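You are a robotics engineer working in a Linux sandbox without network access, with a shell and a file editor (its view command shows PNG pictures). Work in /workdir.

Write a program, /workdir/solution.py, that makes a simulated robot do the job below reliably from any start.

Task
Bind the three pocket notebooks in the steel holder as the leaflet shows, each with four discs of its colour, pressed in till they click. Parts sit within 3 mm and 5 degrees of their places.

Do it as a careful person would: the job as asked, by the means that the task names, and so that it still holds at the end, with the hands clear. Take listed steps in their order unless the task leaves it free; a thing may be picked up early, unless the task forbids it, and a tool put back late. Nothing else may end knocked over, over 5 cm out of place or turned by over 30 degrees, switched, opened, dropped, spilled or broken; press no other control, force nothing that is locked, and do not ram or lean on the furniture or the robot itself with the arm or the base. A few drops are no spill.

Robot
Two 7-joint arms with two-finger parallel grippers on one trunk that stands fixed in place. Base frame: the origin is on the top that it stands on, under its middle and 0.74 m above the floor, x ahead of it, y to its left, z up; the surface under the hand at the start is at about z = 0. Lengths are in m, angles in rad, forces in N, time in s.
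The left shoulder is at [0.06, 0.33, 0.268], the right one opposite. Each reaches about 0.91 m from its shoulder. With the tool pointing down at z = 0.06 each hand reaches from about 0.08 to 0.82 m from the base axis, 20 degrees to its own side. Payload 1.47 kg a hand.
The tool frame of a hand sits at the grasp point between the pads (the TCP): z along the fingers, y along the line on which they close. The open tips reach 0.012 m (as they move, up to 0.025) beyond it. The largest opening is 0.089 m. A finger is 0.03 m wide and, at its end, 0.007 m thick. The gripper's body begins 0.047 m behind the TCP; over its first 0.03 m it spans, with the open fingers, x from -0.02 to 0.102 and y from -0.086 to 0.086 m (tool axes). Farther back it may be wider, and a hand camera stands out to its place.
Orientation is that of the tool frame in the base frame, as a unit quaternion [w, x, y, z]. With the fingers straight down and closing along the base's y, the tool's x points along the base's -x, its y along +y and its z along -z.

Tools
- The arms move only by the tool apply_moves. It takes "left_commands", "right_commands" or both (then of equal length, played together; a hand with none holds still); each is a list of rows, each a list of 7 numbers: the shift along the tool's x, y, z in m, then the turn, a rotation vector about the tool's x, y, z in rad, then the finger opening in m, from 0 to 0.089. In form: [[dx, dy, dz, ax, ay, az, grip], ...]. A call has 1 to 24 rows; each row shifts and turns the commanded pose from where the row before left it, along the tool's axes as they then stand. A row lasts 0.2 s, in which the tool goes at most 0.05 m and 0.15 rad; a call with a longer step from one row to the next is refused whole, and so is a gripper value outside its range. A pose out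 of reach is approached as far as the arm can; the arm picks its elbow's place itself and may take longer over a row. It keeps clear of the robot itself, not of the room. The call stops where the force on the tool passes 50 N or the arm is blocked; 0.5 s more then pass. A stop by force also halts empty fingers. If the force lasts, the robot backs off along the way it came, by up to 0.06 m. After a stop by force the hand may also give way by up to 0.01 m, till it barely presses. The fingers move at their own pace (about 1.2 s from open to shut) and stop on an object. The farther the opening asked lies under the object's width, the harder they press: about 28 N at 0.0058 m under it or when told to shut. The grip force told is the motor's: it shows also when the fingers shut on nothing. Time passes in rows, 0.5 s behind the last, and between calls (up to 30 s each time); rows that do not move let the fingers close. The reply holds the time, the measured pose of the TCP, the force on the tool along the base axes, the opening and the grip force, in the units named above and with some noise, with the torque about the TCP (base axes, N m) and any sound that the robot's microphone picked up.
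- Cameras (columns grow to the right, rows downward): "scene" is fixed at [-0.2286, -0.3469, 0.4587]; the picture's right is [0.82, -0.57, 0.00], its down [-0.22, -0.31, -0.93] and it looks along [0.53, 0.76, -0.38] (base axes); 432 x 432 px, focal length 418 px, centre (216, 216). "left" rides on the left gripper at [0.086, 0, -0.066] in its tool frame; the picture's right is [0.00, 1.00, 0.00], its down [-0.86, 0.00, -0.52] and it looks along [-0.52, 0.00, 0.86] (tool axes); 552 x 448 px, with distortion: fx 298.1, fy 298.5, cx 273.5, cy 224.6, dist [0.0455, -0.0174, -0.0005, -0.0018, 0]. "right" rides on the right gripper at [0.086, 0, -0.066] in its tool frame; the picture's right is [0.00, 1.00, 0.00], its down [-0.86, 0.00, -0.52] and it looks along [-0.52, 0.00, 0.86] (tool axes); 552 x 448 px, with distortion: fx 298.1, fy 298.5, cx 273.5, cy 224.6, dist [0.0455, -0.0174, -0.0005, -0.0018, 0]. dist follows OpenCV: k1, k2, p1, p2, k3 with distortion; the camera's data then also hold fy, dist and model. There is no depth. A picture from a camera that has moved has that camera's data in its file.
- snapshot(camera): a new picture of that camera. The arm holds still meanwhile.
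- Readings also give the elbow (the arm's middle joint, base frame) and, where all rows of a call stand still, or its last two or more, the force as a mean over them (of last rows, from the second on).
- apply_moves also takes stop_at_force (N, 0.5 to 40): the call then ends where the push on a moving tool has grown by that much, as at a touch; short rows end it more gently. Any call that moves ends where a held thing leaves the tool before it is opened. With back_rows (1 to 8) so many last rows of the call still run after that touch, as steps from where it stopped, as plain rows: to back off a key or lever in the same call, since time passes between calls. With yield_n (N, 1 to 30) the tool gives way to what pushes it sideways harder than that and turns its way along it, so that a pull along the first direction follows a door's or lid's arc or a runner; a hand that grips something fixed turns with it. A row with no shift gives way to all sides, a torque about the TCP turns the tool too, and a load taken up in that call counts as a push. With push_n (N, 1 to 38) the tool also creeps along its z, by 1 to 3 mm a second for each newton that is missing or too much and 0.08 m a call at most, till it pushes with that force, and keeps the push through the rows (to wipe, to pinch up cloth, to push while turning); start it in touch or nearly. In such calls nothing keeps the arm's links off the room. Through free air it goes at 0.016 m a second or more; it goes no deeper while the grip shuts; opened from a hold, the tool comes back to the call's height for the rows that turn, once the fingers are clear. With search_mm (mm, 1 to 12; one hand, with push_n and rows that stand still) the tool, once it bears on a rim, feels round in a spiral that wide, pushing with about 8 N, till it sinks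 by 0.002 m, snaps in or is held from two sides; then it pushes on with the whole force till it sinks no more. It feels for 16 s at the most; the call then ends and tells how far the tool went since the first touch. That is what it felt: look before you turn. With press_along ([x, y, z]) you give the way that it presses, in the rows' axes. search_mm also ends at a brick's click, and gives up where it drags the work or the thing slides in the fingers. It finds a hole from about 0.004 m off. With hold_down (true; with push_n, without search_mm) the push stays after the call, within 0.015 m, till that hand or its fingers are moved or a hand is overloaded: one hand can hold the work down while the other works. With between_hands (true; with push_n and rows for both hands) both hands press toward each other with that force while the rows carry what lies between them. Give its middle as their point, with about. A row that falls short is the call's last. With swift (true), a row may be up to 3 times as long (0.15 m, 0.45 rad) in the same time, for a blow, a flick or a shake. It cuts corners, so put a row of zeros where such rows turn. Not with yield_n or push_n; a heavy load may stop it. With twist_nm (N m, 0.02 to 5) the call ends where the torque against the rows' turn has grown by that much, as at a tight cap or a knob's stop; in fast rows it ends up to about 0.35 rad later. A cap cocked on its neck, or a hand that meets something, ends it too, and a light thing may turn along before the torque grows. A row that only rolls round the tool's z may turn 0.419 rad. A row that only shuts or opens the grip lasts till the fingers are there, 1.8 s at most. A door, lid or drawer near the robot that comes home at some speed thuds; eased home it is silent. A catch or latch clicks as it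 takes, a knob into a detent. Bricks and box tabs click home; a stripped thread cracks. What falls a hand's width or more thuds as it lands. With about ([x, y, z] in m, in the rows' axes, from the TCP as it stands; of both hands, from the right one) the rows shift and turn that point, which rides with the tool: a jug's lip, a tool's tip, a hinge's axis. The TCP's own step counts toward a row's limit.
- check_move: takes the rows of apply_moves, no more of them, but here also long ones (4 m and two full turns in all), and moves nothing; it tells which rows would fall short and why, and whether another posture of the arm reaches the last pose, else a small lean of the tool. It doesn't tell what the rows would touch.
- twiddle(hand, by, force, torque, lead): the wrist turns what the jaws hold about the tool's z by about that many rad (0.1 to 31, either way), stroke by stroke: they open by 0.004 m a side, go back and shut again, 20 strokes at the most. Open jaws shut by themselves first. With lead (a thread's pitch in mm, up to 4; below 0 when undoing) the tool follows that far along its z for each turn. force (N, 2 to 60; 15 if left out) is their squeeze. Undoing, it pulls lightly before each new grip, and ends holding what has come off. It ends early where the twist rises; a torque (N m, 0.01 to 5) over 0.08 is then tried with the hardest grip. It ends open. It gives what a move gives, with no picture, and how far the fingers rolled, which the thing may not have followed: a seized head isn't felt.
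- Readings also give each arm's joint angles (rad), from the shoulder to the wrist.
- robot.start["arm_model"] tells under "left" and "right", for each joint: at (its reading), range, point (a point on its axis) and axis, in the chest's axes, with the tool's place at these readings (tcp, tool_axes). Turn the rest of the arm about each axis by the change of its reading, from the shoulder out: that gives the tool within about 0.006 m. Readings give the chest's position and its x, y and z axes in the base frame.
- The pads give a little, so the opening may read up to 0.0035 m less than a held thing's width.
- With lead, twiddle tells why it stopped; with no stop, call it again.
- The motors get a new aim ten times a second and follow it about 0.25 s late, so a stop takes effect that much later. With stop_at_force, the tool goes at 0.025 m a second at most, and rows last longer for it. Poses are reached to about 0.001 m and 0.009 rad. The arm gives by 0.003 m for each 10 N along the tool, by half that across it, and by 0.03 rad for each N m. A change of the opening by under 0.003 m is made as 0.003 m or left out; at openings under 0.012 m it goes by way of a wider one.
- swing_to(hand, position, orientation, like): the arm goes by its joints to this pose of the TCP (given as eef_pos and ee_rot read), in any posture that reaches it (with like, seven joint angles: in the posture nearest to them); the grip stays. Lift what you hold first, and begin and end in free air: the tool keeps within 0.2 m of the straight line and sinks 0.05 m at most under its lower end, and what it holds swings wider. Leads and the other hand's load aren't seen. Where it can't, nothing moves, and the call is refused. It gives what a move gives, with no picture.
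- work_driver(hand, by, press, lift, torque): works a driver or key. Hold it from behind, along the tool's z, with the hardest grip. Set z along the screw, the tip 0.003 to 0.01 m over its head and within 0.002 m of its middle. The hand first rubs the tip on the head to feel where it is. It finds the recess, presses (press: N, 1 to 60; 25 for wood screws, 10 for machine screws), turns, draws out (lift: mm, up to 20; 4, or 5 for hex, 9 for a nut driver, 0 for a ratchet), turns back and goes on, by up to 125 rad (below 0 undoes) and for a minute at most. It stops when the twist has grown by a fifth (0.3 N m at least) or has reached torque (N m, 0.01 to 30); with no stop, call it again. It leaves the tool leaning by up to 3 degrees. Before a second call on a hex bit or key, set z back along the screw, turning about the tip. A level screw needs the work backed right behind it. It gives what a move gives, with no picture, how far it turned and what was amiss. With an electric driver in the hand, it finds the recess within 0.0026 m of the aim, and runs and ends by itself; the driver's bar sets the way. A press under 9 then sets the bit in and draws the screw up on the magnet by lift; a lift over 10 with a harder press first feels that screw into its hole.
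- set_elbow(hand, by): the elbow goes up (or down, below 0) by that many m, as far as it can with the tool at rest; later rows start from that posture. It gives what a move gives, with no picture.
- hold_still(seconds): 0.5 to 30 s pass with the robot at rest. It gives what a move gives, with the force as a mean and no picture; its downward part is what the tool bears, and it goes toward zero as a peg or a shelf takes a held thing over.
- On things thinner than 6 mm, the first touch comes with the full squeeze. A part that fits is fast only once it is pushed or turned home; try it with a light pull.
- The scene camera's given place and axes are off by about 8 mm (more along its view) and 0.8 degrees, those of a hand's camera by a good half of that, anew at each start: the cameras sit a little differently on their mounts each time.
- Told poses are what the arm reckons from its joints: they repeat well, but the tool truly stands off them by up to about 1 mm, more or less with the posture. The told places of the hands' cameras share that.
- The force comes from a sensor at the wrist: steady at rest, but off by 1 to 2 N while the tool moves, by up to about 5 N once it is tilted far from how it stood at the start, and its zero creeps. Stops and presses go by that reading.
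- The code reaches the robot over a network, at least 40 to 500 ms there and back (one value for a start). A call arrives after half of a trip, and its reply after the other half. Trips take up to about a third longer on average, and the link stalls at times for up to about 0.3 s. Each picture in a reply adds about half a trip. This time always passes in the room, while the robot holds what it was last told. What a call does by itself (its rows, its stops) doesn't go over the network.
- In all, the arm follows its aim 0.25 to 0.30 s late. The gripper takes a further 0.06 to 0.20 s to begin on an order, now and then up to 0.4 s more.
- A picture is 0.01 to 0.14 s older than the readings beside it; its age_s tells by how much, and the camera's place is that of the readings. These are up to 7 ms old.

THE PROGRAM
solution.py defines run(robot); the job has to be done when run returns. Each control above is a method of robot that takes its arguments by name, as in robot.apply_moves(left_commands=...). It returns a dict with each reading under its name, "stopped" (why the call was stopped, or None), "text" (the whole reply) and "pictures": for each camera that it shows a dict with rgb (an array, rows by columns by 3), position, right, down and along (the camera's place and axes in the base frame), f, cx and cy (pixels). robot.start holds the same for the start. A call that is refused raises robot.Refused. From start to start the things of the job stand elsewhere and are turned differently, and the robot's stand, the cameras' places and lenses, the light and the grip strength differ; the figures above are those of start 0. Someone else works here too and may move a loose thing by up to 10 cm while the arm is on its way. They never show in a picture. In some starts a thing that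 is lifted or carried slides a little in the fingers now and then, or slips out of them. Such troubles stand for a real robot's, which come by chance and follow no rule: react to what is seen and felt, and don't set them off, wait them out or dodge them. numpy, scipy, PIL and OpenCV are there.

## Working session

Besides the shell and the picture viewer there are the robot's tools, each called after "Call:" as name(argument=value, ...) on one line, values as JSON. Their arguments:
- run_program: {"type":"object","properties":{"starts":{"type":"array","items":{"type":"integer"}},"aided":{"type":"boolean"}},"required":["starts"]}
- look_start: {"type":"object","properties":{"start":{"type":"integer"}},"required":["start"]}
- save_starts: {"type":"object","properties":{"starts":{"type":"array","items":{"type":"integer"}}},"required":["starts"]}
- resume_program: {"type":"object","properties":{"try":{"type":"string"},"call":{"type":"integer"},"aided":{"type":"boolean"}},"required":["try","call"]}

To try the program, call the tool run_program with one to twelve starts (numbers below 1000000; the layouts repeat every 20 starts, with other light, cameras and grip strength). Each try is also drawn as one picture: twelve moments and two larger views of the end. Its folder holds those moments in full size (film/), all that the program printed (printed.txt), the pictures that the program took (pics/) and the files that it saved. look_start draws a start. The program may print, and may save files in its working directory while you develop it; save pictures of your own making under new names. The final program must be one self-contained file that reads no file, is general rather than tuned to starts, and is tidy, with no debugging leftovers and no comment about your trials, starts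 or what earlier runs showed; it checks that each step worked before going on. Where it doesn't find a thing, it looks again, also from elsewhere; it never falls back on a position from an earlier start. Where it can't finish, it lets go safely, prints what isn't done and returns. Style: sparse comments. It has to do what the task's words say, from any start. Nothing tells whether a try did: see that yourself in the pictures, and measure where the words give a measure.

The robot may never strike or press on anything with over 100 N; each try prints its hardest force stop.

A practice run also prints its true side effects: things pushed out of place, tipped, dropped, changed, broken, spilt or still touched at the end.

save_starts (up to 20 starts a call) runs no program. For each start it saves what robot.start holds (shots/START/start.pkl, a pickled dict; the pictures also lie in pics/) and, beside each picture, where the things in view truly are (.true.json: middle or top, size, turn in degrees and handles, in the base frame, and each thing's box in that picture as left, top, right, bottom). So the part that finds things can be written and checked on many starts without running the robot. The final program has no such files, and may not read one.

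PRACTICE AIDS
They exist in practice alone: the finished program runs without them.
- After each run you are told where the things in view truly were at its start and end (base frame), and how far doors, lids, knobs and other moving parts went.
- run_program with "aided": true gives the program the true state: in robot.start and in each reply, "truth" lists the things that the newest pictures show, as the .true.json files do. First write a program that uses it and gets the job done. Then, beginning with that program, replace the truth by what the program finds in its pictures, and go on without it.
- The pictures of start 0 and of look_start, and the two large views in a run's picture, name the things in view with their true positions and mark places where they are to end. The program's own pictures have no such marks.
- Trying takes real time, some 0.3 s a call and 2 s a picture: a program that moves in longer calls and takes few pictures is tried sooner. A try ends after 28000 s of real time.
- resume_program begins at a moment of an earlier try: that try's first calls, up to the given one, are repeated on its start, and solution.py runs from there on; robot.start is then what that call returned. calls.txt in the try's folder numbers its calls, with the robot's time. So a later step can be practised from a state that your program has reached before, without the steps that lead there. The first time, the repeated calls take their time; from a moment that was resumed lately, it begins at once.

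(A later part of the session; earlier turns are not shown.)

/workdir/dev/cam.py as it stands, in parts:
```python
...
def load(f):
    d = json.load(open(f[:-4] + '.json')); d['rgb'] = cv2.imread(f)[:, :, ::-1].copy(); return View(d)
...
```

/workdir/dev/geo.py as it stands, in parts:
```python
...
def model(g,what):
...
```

View /workdir/runs/004_start6/film.png

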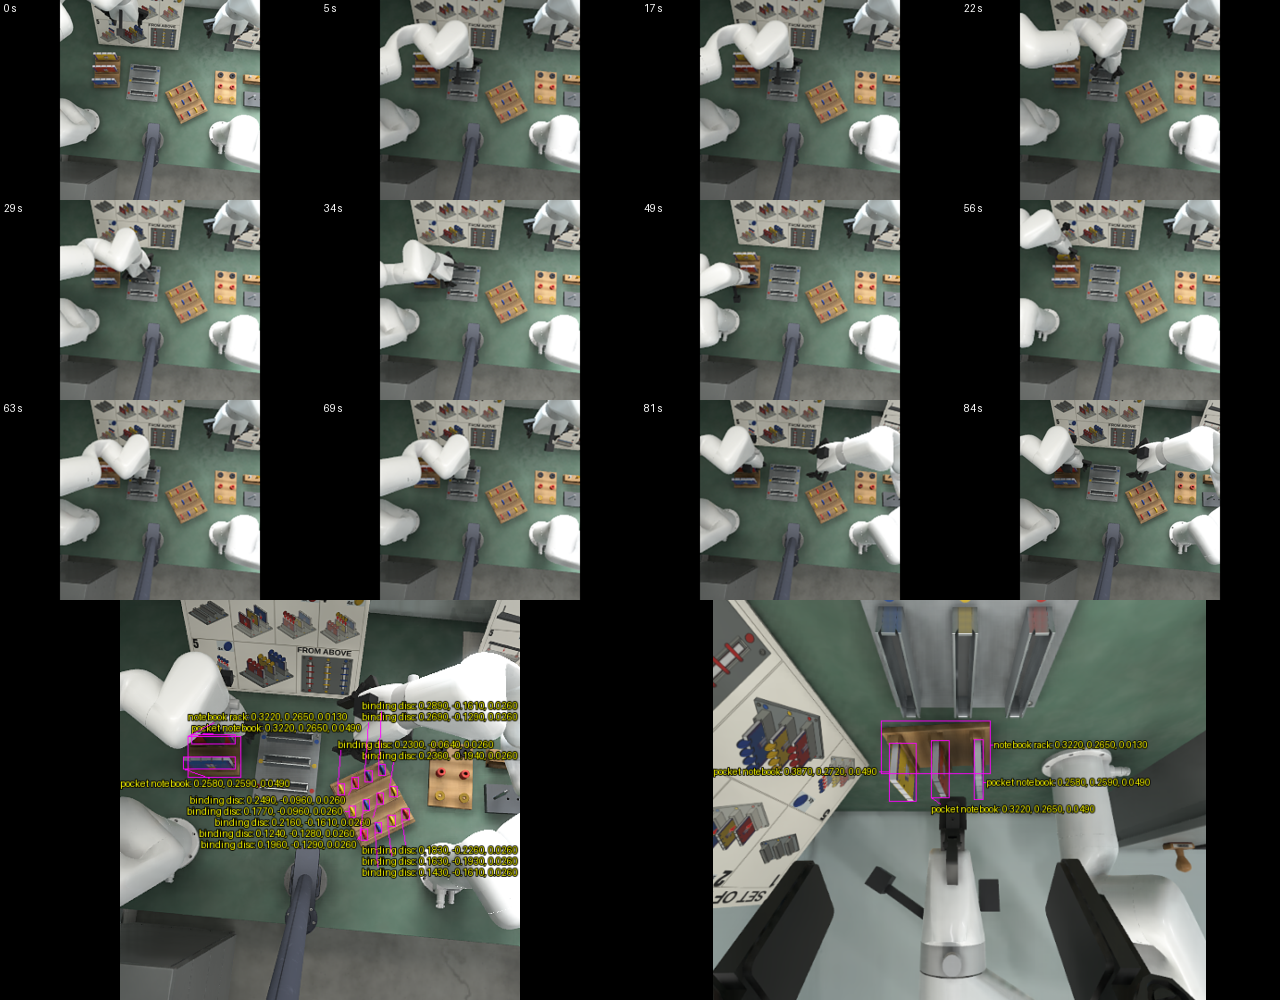

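```bash
cd /workdir/dev; cat > p0_head.py <<'EOF'
"""Stands three notebooks in the steel holder and presses four discs of its colour into each."""
import itertools

import cv2
import numpy as np
from scipy import ndimage
from scipy.optimize import least_squares
from scipy.spatial.transform import Rotation

HANDS = ('left', 'right')
COLOURS = ('red', 'yellow', 'blue')
X, Y, Z = np.eye(3)


class Trouble(Exception):
    """A step did not work."""


class Lost(Trouble):
    """The part is no longer in the fingers."""


# ---------------------------------------------------------------- frames

def frame(position=(0, 0, 0), rotation=np.eye(3)):
    T = np.eye(4)
    T[:3, :3], T[:3, 3] = rotation, position
    return T


def turn(axis, angle):
    angle = np.asarray(angle, float)
    i, j = (axis + 1) % 3, (axis + 2) % 3
    R = np.zeros(angle.shape + (3, 3))
    R[..., axis, axis] = 1
    R[..., i, i] = R[..., j, j] = np.cos(angle)
    R[..., j, i] = np.sin(angle)
    R[..., i, j] = -R[..., j, i]
    return R


def shift(x=0.0, y=0.0, z=0.0):
    return frame((x, y, z))


def spin(axis, angle):
    return frame(rotation=turn(axis, angle))


def nudge(six):
    return frame(six[:3], cv2.Rodrigues(np.array(six[3:6], float))[0])


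def inverse(T):
    return frame(-T[:3, :3].T @ T[:3, 3], T[:3, :3].T)


def carry(T, points):
    return np.asarray(points, float) @ T[:3, :3].T + T[:3, 3]


def rotvec(R):
    return Rotation.from_matrix(R[:3, :3]).as_rotvec()


def length(v):
    return np.linalg.norm(v, axis=-1)


def unit(v):
    return v / np.maximum(length(v), 1e-12)[..., None]


def heading(T):
    return np.arctan2(T[1, 0], T[0, 0])


def between(A, B, t):
    return frame(A[:3, 3] + t * (B[:3, 3] - A[:3, 3]),
                 A[:3, :3] @ cv2.Rodrigues(t * rotvec(inverse(A) @ B))[0])


def downward(yaw, lean=0.0):
    """Tool axes with the fingers down and the camera facing along yaw; lean steepens its view."""
    return turn(2, yaw) @ turn(1, np.pi + lean)


EOF
cat > p1_kin.py <<'EOF'
# ---------------------------------------------------------------- kinematics

UPPER_ARM = np.array([0.0525, 0, 0.293])
FOREARM = np.array([-0.0775, 0, 0.3425])
WRIST_TO_TCP = np.array([-0.076, 0, 0.247])
OPEN = 0.089

# Balls (x, y, z, radius) that cover the links, in the axes of shoulder, elbow, wrist and tool.
UPPER_BALLS = np.array([[0, 0, 0, .105], [0, 0, .10, .085], [0, 0, .20, .06]])
FORE_BALLS = np.array([[0, 0, 0, .10], [-.0775, 0, .08, .085], [-.0775, 0, .17, .05], [-.0775, 0, .26, .06]])
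WRIST_BALLS = np.array([[0, 0, 0, .075], [-.076, 0, .01, .055], [-.076, 0, .07, .05]])
TOOL_BALLS = np.array([[0, 0, -.14, .058], [-.008, 0, -.095, .056], [0, .03, -.05, .03], [0, -.03, -.05, .03],
                       [.097, 0, -.083, .028], [.06, 0, -.11, .02]])
RADII = np.concatenate([b[:, 3] for b in (UPPER_BALLS, FORE_BALLS, WRIST_BALLS, TOOL_BALLS)])
TOOL = slice(-len(TOOL_BALLS), None)
POLE = np.array([[.03, 0, .08, .06]] + [[-.35 * z, 0, .08 + z, .045] for z in np.arange(0, .7, .06)])


def tip_reach(opening):
    return np.interp(opening, [0, 0.012, 0.03, 0.06, OPEN], [0.0235, 0.0238, 0.0235, 0.0198, 0.0112])


class Kinematics:
    def __init__(self, model, chest):
        self.shoulder = np.add(model['point'][0], chest)
        self.low, self.high = np.array(model['range']).T
        self.sign = np.ones(7)
        self.sign[::2] = np.sign(model['axis'][0][2])

    def links(self, q):
        q = np.atleast_2d(q) * self.sign
        upper = turn(2, q[:, 0]) @ turn(1, q[:, 1]) @ turn(2, q[:, 2])
        fore = upper @ turn(1, q[:, 3])
        hand = fore @ turn(2, q[:, 4]) @ turn(1, q[:, 5])
        elbow = self.shoulder + upper @ UPPER_ARM
        wrist = elbow + fore @ FOREARM
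        return ((self.shoulder[None], upper), (elbow, fore), (wrist, hand),
                (wrist + hand @ WRIST_TO_TCP, hand @ turn(2, q[:, 6] + np.pi)))

    def tool(self, q):
        position, axes = self.links(q)[-1]
        return frame(position[0], axes[0])

    def balls(self, q):
        shapes = (UPPER_BALLS, FORE_BALLS, WRIST_BALLS, TOOL_BALLS)
        return np.concatenate([p[:, None] + shape[:, :3] @ R.transpose(0, 2, 1)
                               for (p, R), shape in zip(self.links(q), shapes)], axis=1)

    def postures(self, T):
        """Closed-form joint angles for a tool pose, sampled over the last joint."""
        seen = T[:3, :3].T @ (T[:3, 3] - self.shoulder)
        steps = np.r_[0.01, 0.02, 0.04, 0.07, np.arange(0.1, 1.6, 0.06)]
        steps = np.r_[0, steps, -steps]
        q7 = np.tile(np.r_[steps, steps + np.pi] - np.arctan2(seen[1], seen[0]), 2)
        branch = np.repeat([1, -1], len(q7) // 2)
        hand = T[:3, :3] @ turn(2, -q7 - np.pi)
        d = (T[:3, 3] - self.shoulder) @ hand - WRIST_TO_TCP
        a, b = length(UPPER_ARM), length(FOREARM)
        bend = ((d ** 2).sum(1) - a * a - b * b) / (2 * a * b)
        q4 = np.arctan2(*UPPER_ARM[::2]) - np.arctan2(*FOREARM[::2]) + np.arccos(bend.clip(-1, 0.9999))
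        e = turn(1, -q4) @ UPPER_ARM + FOREARM
        sine = -d[:, 1] / e[:, 0]
        q5 = np.arctan2(sine, branch * np.sqrt((1 - sine ** 2).clip(0)))
        q6 = np.arctan2(e[:, 0] * np.cos(q5), e[:, 2]) - np.arctan2(d[:, 0], d[:, 2])
        R = hand @ turn(1, -q6) @ turn(2, -q5) @ turn(1, -q4)
        q = np.c_[np.arctan2(R[:, 1, 2], R[:, 0, 2]), np.arccos(R[:, 2, 2].clip(-1, 1)),
                  np.arctan2(R[:, 2, 1], -R[:, 2, 0]), q4, q5, q6, q7][(abs(bend) < 0.995) & (abs(sine) < 1)]
        q = np.r_[q, q * [1, -1, 1, 1, 1, 1, 1] + [np.pi, 0, np.pi, 0, 0, 0, 0]] * self.sign
        q = (q + np.pi) % (2 * np.pi) - np.pi
        return q[((q > self.low + 0.04) & (q < self.high - 0.04)).all(1) & (abs(q[:, 2]) < 2.0)]


EOF
cat > t_kin.py <<'EOF'
exec(open('p0_head.py').read()+open('p1_kin.py').read())
import pickle,time
np.set_printoptions(precision=3,suppress=True,linewidth=170)
for s in (0,5,6):
  d=pickle.load(open(f'../shots/{s}/start.pkl','rb'))
  for h in HANDS:
    k=Kinematics(d['arm_model'][h],d['chest position']);q=np.array(d[h+'_joint angles']);T=k.tool(q)
    t=time.time();Q=k.postures(T);t=time.time()-t
    print(T[:3,3],d[h+'_eef_pos'],len(Q),Q[length(Q-q).argmin()]-q,max(abs(k.tool(x)-T).max() for x in Q),t)
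K={h:Kinematics(d['arm_model'][h],d['chest position']) for h in HANDS}
for h,p,yaw in[('left',(.43,.48,.31),0),('left',(.43,.5,.31),-.2),('left',(.43,.15,.31),0),('right',(.43,.12,.31),0),('right',(.43,.12,.31),0.2),('right',(.43,-.18,.31),0.)]:
  Q=K[h].postures(frame(p,downward(yaw,.45)))
  if len(Q): print(h,p,Q[np.argsort(abs(Q[:,2]))[:2]])
EOF
python3 t_kin.py
```

```text
[0.374 0.52  0.345] [0.3737, 0.5205, 0.3448] 79 [-0.004 -0.001  0.003 -0.     0.001  0.    -0.001] 1.7662466541418231e-15 0.0006177425384521484
[0.389 0.047 0.352] [0.3884, 0.0472, 0.3526] 72 [ 0.035 -0.    -0.037  0.     0.003 -0.    -0.002] 1.8153881176097286e-15 0.0003230571746826172
[0.361 0.151 0.321] [0.3613, 0.1512, 0.3217] 98 [ 0.062 -0.014 -0.046 -0.001 -0.026  0.006  0.025] 1.6126423113549393e-15 0.00045371055603027344
[ 0.413 -0.209  0.305] [0.4132, -0.2084, 0.305] 88 [ 0.006 -0.003 -0.003 -0.    -0.004  0.002  0.003] 1.545204936226341e-15 0.0004260540008544922
[0.442 0.14  0.287] [0.4416, 0.1396, 0.2869] 70 [ 0.029 -0.001 -0.027 -0.    -0.005  0.     0.004] 1.9469018411322203e-15 0.0004937648773193359
[ 0.404 -0.225  0.319] [0.4038, -0.2248, 0.3194] 91 [-0.043  0.023  0.024  0.003  0.025 -0.013 -0.025] 1.4961989980299961e-15 0.0004076957702636719
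left (0.43, 0.48, 0.31) [[-0.528  0.099  0.242  1.67  -0.149  1.809  2.857]
 [-2.979 -1.787  0.41   1.471  1.178  2.785  1.397]]
left (0.43, 0.5, 0.31) [[ 2.97  -1.871 -0.022  1.471  1.41   3.003  1.069]
 [-0.338  0.084  0.043  1.693 -0.216  1.763  2.649]]
left (0.43, 0.15, 0.31) [[ 0.349  0.129  0.006  1.631  0.155  1.804 -2.782]
 [-2.939 -1.831 -0.014  1.402 -1.443  3.04  -1.262]]
right (0.43, -0.18, 0.31) [[ 0.528  0.099 -0.242  1.67   0.149  1.809 -2.857]
 [ 2.979 -1.787 -0.41   1.471 -1.178  2.785 -1.397]]
```

```bash
cd /workdir/dev; cat > p2_arm.py <<'EOF'
# ---------------------------------------------------------------- motion

class Arm:
    def __init__(self, job, name):
        self.job, self.name = job, name
        start = job.robot.start
        self.kin = Kinematics(start['arm_model'][name], start['chest position'])
        self.aim = self.pose
        self.grip = min(self.read('opening'), OPEN)
        self.mounts = []
        self.camera_error = np.zeros(6)

    def read(self, key):
        return self.job.state[f'{self.name}_{key}']

    @property
    def pose(self):
        return frame(self.read('eef_pos'), Rotation.from_quat(np.roll(self.read('ee_rot'), -1)).as_matrix())

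    @property
    def joints(self):
        return np.array(self.read('joint angles'))

    @property
    def other(self):
        return next(arm for arm in self.job.arms if arm is not self)

    def clearance(self, q):
        """Least gap, for each posture, to the robot itself, the leaflets and the things on the table."""
        balls = self.kin.balls(q)

        def gap(part, others):
            apart = length(balls[:, part, None] - others[..., :3]) - others[..., 3]
            return apart.min(2) - RADII[part]

        columns = np.array([[*arm.kin.shoulder[:2], z, 0.052] for arm in self.job.arms for z in np.arange(.03, .3, .03)])
        fixed = np.r_[POLE, np.c_[self.other.kin.balls(self.other.joints)[0], RADII]]
        upper = np.concatenate([balls[:, None, :3], np.full((len(balls), 1, 3, 1), 0.055)], axis=3)
        x, y, z = np.moveaxis(balls, 2, 0)
        leaflet = np.maximum(0.89 * (self.job.leaflet_foot(y) + 0.5 * z - x), z - 0.27) - RADII
        return np.c_[gap(TOOL, columns), gap(slice(8, None), upper), gap(slice(1, None), fixed), leaflet,
                     (z - RADII)[:, 1:8] - 0.11, (x - RADII) + 0.36, 0.80 - abs(y) - RADII].min(1)

    def strain(self, q):
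        margin = np.minimum(q - self.kin.low, self.kin.high - q)
        margin[:, 3] = 2 * np.minimum(margin[:, 3], (q[:, 3] - 0.5) / 2)
        swivel = self.kin.links(q)[1][1][:, 2, 1]
        gap = self.clearance(q)
        cost = 20 * ((0.35 - margin).clip(0) ** 2).sum(1) + 1.5 * swivel ** 2 + 2 * (1 - gap / 0.03).clip(0) ** 2
        cost += 0.1 * q[:, 2] ** 2 + (abs(q[:, [0, 1, 4]]) - 1.4).clip(0).sum(1)
        return np.where(gap > 0, cost, np.inf)

    def plan(self, poses, near=None):
        """Cost and postures for going straight through nearby poses."""
        total, paths = None, None
        for T in poses:
            q = self.kin.postures(T)
            cost = self.strain(q) / len(poses) if len(q) else np.zeros(0)
            q, cost = q[np.isfinite(cost)], cost[np.isfinite(cost)]
            if not len(q):
                return np.inf, None
            if total is None:
                total, paths = cost + (0 if near is None else 0.03 * length(q - near)), q[:, None]
                continue
            step = abs(paths[:, None, -1] - q).max(2)
            table = total[:, None] + np.where(step < 0.9, step ** 2, np.inf)
            total = table.min(0) + cost
            paths = np.concatenate([paths[table.argmin(0)], q[:, None]], axis=1)
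        return total.min(), paths[total.argmin()]

    def play(self, rows, **guards):
        rows = [[*map(float, row), float(self.grip)] for row in rows]
        for i in range(0, len(rows), 24):
            reply = self.job.state = self.job.robot.apply_moves(**{f'{self.name}_commands': rows[i:i + 24]}, **guards)
            if reply['stopped']:
                break
        return reply

    def rows_to(self, T, step, start=None):
        start = self.aim if start is None else start
        change = inverse(start) @ T
        twist = rotvec(change)
        n = int(max(length(change[:3, 3]) / step, length(twist) / 0.1)) + 1
        return [np.r_[change[:3, 3] @ cv2.Rodrigues(twist * i / n)[0], twist] / n for i in range(n)]

    def line(self, T, step=0.025, settle=0, **guards):
        reply = self.play(self.rows_to(T, step) + [np.zeros(6)] * settle, **guards)
        arrived = not reply['stopped'] and length(self.pose[:3, 3] - T[:3, 3]) < 0.004
        self.aim = T if arrived else self.pose
        return arrived

    def set_grip(self, opening):
        self.grip = opening
        self.play([np.zeros(6)] * 2)
        return self.read('opening')

    def passable(self, a, b, floor):
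        q = np.linspace(a, b, int(abs(b - a).max() / 0.06) + 3)
        gaps = self.clearance(q)
        return gaps.min() >= min(0, gaps[0]) and self.kin.links(q)[-1][0][:, 2].min() > floor - 0.012

    def route(self, goal, floor):
        start = self.joints
        if self.passable(start, goal, floor):
            return [goal]
        random = np.random.default_rng(0)
        for spread in np.repeat([0.08, 0.15, 0.3, 0.5, 0.8], 40):
            stages = np.linspace(start, goal, 3 if spread < 0.2 else random.integers(3, 5))
            stages[1:-1] = (stages[1:-1] + random.normal(0, spread, 7)).clip(self.kin.low + 0.1, self.kin.high - 0.1)
            if all(self.passable(a, b, floor) for a, b in zip(stages, stages[1:])):
                return list(stages[1:])
        raise Trouble(f'the {self.name} arm finds no clear way')

    def swing(self, q):
        path = self.kin.links(np.linspace(self.joints, q, 11))[-1][0]
        if length(path - np.linspace(path[0], path[-1], 11)).max() > 0.15 or \
                path[:, 2].min() < min(path[0, 2], path[-1, 2]) - 0.035:
            self.swing((self.joints + q) / 2)
            return self.swing(q)
        T = self.kin.tool(q)
        try:
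            self.job.state = self.job.robot.swing_to(
                hand=self.name, position=T[:3, 3].tolist(), like=q.tolist(),
                orientation=np.roll(Rotation.from_matrix(T[:3, :3]).as_quat(), 1).tolist())
        except self.job.robot.Refused as refusal:
            raise Trouble(f'swing refused: {refusal}')
        self.aim = self.pose if self.job.state['stopped'] else T
        if self.job.state['stopped']:
            raise Trouble(self.job.state['stopped'])

    def travel(self, goal, floor=0.17):
        if self.aim[2, 3] < floor - 0.005:
            self.line(shift(z=floor - self.aim[2, 3]) @ self.aim)
        for q in self.route(goal, min(floor, self.aim[2, 3], self.kin.tool(goal)[2, 3])):
            self.swing(q)


EOF
cat > rec.py <<'EOF'

import pickle as _pk, time as _tm
class _Rec:
    def __init__(s, r):
        s._r = r; s.start = r.start; s.Refused = r.Refused; s.log = [('start', {}, r.start)]; s.last = r.start; s.n = 0
    def __getattr__(s, name):
        def call(**k):
            t = _tm.time(); s.n += 1
            try: r = getattr(s._r, name)(**k)
            except s.Refused as e:
                print('  #%d %s REFUSED %s %s' % (s.n, name, e, k)); s.log.append((name, k, str(e))); raise
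            s.log.append((name, k, r))
            h = k.get('hand') or ('left' if 'left_commands' in k else 'right')
            if 'clock' in r:
                extra = {a: b for a, b in r.items() if not a.startswith(('left', 'right', 'chest', 'clock', 'text', 'truth', 'pictures', 'arm_model')) and b}
                print('  #%d %s %s t%.0f' % (s.n, name[:5], h[0], r['clock']), len(k.get(h + '_commands', [])), {a: b for a, b in k.items() if a not in (h + '_commands', 'hand', 'position', 'orientation', 'like')} or '',
                      r[h + '_eef_pos'], 'F', r[h + '_force'], 'op', r[h + '_opening'], r[h + '_finger_force'],
                      ('q %s dq %.2f' % (np.round(r[h + '_joint angles'], 2).tolist(), abs(np.array(r[h + '_joint angles']) - k['like']).max()) if 'like' in k else ''), extra or '')
            else: print('  #%d %s %s' % (s.n, name, k.get('camera', r['text'])))
            return r
        return call
_run = run
def run(robot):
    r = _Rec(robot)
    np.set_printoptions(precision=4, suppress=True, linewidth=200)
    try: _run(r)
    finally: _pk.dump(r.log, open('log.pkl', 'wb'))
EOF
cat > x_survey.py <<'EOF'
class Job:
    def __init__(self, robot):
        self.robot, self.state = robot, robot.start
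        self.arms = [Arm(self, n) for n in HANDS]
    def leaflet_foot(self, y): return 0.42
def run(robot):
    job = Job(robot); L, R = job.arms
    def look(arm, y):
        best = []
        for yaw in (0, .25, -.25, .5, -.5):
            for lean in (.45, .3, .15):
                Rm = downward(yaw, lean)
                cam = np.array([.31, y, 0]) + .40 * np.array([-np.tan(.543 - lean - .25) * np.cos(yaw), -np.tan(.543 - lean - .25) * np.sin(yaw), 1])
                c, q = arm.plan([frame(cam - Rm @ [.0864, 0, -.0665], Rm)], arm.joints)
                if np.isfinite(c): best.append((c + abs(yaw) + (.45 - lean) * 2, yaw, lean, q[0]))
        c, yaw, lean, q = min(best, key=lambda b: b[0]); print(c, yaw, lean)
        arm.travel(q, .24); arm.play([np.zeros(6)]); robot.snapshot(camera=arm.name)
    look(R, -.15); look(L, .5); look(L, .2)
EOF
cat p0_head.py p1_kin.py p2_arm.py x_survey.py rec.py > ../solution.py
```

```text
(no output)
```

Call:
run_program(starts=[0,19], aided=true)

```text
start 0: the program ran to its end; ended at 15 s after 9 calls; force stops 0; side effects: none; picture: runs/005_start0/film.png
truly, at the start (base frame, m): pocket notebook middle [0.279, 0.591, 0.049], turned -68.0 degrees; binding disc middle [0.174, 0.129, 0.026], turned -64.0 degrees; binding disc middle [0.224, 0.026, 0.026], turned -64.0 degrees; binding disc middle [0.263, 0.087, 0.026], turned -64.0 degrees; binding disc middle [0.303, 0.148, 0.026], turned -64.0 degrees; binding disc middle [0.207, 0.06, 0.026], turned -64.0 degrees; binding disc middle [0.23, 0.156, 0.026], turned -64.0 degrees; binding disc middle [0.28, 0.053, 0.026], turned -64.0 degrees; binding disc middle [0.286, 0.182, 0.026], turned -64.0 degrees; binding disc middle [0.191, 0.094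, 0.026], turned -64.0 degrees; binding disc middle [0.247, 0.121, 0.026], turned -64.0 degrees; binding disc middle [0.319, 0.114, 0.026], turned -64.0 degrees; binding disc middle [0.335, 0.08, 0.026], turned -64.0 degrees; leaflet middle [0.518, 0.412, 0.133], turned -89.0 degrees; thumb nut middle [0.307, -0.06, 0.017], turned 90.0 degrees; notebook rack middle [0.219, 0.567, 0.013], turned -68.0 degrees
truly, at the end (base frame, m): pocket notebook middle [0.219, 0.567, 0.049], turned -68.0 degrees; pocket notebook middle [0.279, 0.591, 0.049], turned -68.0 degrees; pocket notebook middle [0.159, 0.543, 0.049], turned -68.0 degrees; binding disc middle [0.174, 0.129, 0.026], turned -64.0 degrees; binding disc middle [0.224, 0.026, 0.026], turned -64.0 degrees; binding disc middle [0.263, 0.087, 0.026], turned -64.0 degrees; binding disc middle [0.303, 0.148, 0.026], turned -64.0 degrees; binding disc middle [0.207, 0.06, 0.026], turned -64.0 degrees; binding disc middle [0.23, 0.156, 0.026], turned -64.0 degrees; binding disc middle [0.28, 0.053, 0.026], turned -64.0 degrees; binding disc middle [0.286, 0.182, 0.026], turned -64.0 degrees; binding disc middle [0.191, 0.094, 0.026], turned -64.0 degrees; binding disc middle [0.247, 0.121, 0.026], turned -64.0 degrees; binding disc middle [0.319, 0.114, 0.026], turned -64.0 degrees; binding disc middle [0.335, 0.08, 0.026], turned -64.0 degrees; short punch pin middle [0.302, -0.199, 0.03], turned -90.0 degrees
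0.1061059845350416 0 0.45
  #1 swing r t2 0  [0.4224, -0.1503, 0.3028] F [0.1, -0.1, -0.2] op 0.0888 0.1 q [-0.26, 0.13, 0.67, 1.69, 0.1, 1.76, -2.72] dq 0.04 
  #2 apply r t3 1  [0.4226, -0.1499, 0.3029] F [0.2, -0.1, -0.1] op 0.0888 0.1  
  #3 snapshot right
0.14697757025578695 0 0.45
  #4 swing l t6 0  [0.4225, 0.5001, 0.3033] F [-0.1, -0.2, 0.2] op 0.0888 0.0 q [0.3, 0.11, -0.68, 1.7, -0.1, 1.77, 2.74] dq 0.04 
  #5 apply l t7 1  [0.4223, 0.5, 0.303] F [-0.1, 0.0, 0.1] op 0.0888 0.0  
  #6 snapshot left
0.4317885159157248 0 0.45
  #7 swing l t14 0  [0.4223, 0.2003, 0.3022] F [0.0, -0.1, 0.1] op 0.0888 0.1 q [-0.96, 0.16, 1.31, 1.75, 0.01, 1.77, -2.76] dq 0.05 
  #8 apply l t15 1  [0.4223, 0.2003, 0.3023] F [0.0, -0.1, 0.0] op 0.0888 0.1  
  #9 snapshot left

start 19: the program ran to its end; ended at 19 s after 10 calls; force stops 0; side effects: none; picture: runs/005_start19/film.png
truly, at the start (base frame, m): pocket notebook middle [0.19, 0.482, 0.049], turned -64.0 degrees; pocket notebook middle [0.248, 0.511, 0.049], turned -64.0 degrees; pocket notebook middle [0.131, 0.453, 0.049], turned -64.0 degrees; binding disc middle [0.19, 0.178, 0.026], turned -104.0 degrees; binding disc middle [0.162, 0.068, 0.026], turned -104.0 degrees; binding disc middle [0.232, 0.089, 0.026], turned -104.0 degrees; binding disc middle [0.301, 0.111, 0.026], turned -104.0 degrees; binding disc middle [0.172, 0.105, 0.026], turned -104.0 degrees; binding disc middle [0.251, 0.163, 0.026], turned -104.0 degrees; binding disc middle [0.222, 0.053, 0.026], turned -104.0 degrees; binding disc middle [0.311, 0.148, 0.026], turned -104.0 degrees; binding disc middle [0.181, 0.142, 0.026], turned -104.0 degrees; binding disc middle [0.241, 0.126, 0.026], turned -104.0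 degrees; binding disc middle [0.292, 0.074, 0.026], turned -104.0 degrees; binding disc middle [0.282, 0.037, 0.026], turned -104.0 degrees; thumb nut middle [0.357, -0.06, 0.017], turned 90.0 degrees
truly, at the end (base frame, m): pocket notebook middle [0.19, 0.482, 0.049], turned -64.0 degrees; pocket notebook middle [0.248, 0.511, 0.049], turned -64.0 degrees; pocket notebook middle [0.131, 0.453, 0.049], turned -64.0 degrees; binding disc middle [0.19, 0.178, 0.026], turned -104.0 degrees; binding disc middle [0.162, 0.068, 0.026], turned -104.0 degrees; binding disc middle [0.232, 0.089, 0.026], turned -104.0 degrees; binding disc middle [0.301, 0.111, 0.026], turned -104.0 degrees; binding disc middle [0.172, 0.105, 0.026], turned -104.0 degrees; binding disc middle [0.251, 0.163, 0.026], turned -104.0 degrees; binding disc middle [0.222, 0.053, 0.026], turned -104.0 degrees; binding disc middle [0.311, 0.148, 0.026], turned -104.0 degrees; binding disc middle [0.181, 0.142, 0.026], turned -104.0 degrees; binding disc middle [0.241, 0.126, 0.026], turned -104.0 degrees; binding disc middle [0.292, 0.074, 0.026], turned -104.0 degrees; binding disc middle [0.282, 0.037, 0.026], turned -104.0 degrees; leaflet middle [0.556, 0.261, 0.133], turned -77.0 degrees
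0.09770284363041187 0 0.45
  #1 swing r t2 0  [0.4223, -0.1501, 0.3025] F [1.5, 0.3, -0.1] op 0.0888 0.1 q [-0.28, 0.13, 0.68, 1.69, 0.1, 1.76, -2.72] dq 0.03 
  #2 apply r t3 1  [0.4223, -0.1503, 0.3024] F [1.1, 0.6, 0.0] op 0.0888 0.0  
  #3 snapshot right
0.14954142054514505 0 0.45
  #4 swing l t6 0  [0.4225, 0.4999, 0.3029] F [-0.1, -0.2, 0.1] op 0.0888 0.1 q [0.3, 0.12, -0.69, 1.7, -0.1, 1.77, 2.75] dq 0.03 
  #5 apply l t8 1  [0.4224, 0.4999, 0.3027] F [0.0, -0.1, 0.0] op 0.0888 0.1  
  #6 snapshot left
0.43193751356962595 0 0.45
  #7 swing l t12 0  [0.4448, 0.3354, 0.2745] F [0.4, 0.1, 0.3] op 0.0888 0.0 q [-0.25, 0.14, 0.3, 1.74, -0.09, 1.8, 0.1] dq 0.09 
  #8 swing l t17 0  [0.4221, 0.1999, 0.3023] F [0.1, 0.1, 0.1] op 0.0888 0.1 q [-0.97, 0.18, 1.33, 1.75, -0.0, 1.77, -2.75] dq 0.02 
  #9 apply l t18 1  [0.4222, 0.2, 0.3023] F [0.3, 0.1, 0.2] op 0.0888 0.1  
  #10 snapshot left
```

```bash
cd /workdir/dev; python3 - <<'EOF'
s=open('rec.py').read()
s=s.replace("class _Rec:","""import builtins as _bi
_trace = []
def print(*a):
    _trace.append(' '.join(map(str, a)))
    if not _trace[-1].startswith(' '): _bi.print(*a)
def dbg(*a): print('   ', *a)
class _Rec:""")
s=s.replace("finally: _pk.dump(r.log, open('log.pkl', 'wb'))","finally:\n        open('trace.txt', 'w').write('\\n'.join(_trace) + '\\n')\n        _pk.dump([(n, k, {**x, 'pictures': {c: {a: b for a, b in p.items() if a != 'rgb'} for c, p in x['pictures'].items()}} if isinstance(x, dict) else x) for n, k, x in r.log], open('log.pkl', 'wb'))")
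open('rec.py','w').write(s)
EOF
sed -i 's/; print(c, yaw, lean)//' x_survey.py; cat p0_head.py p1_kin.py p2_arm.py x_survey.py rec.py > ../solution.py
```

```text
(no output)
```

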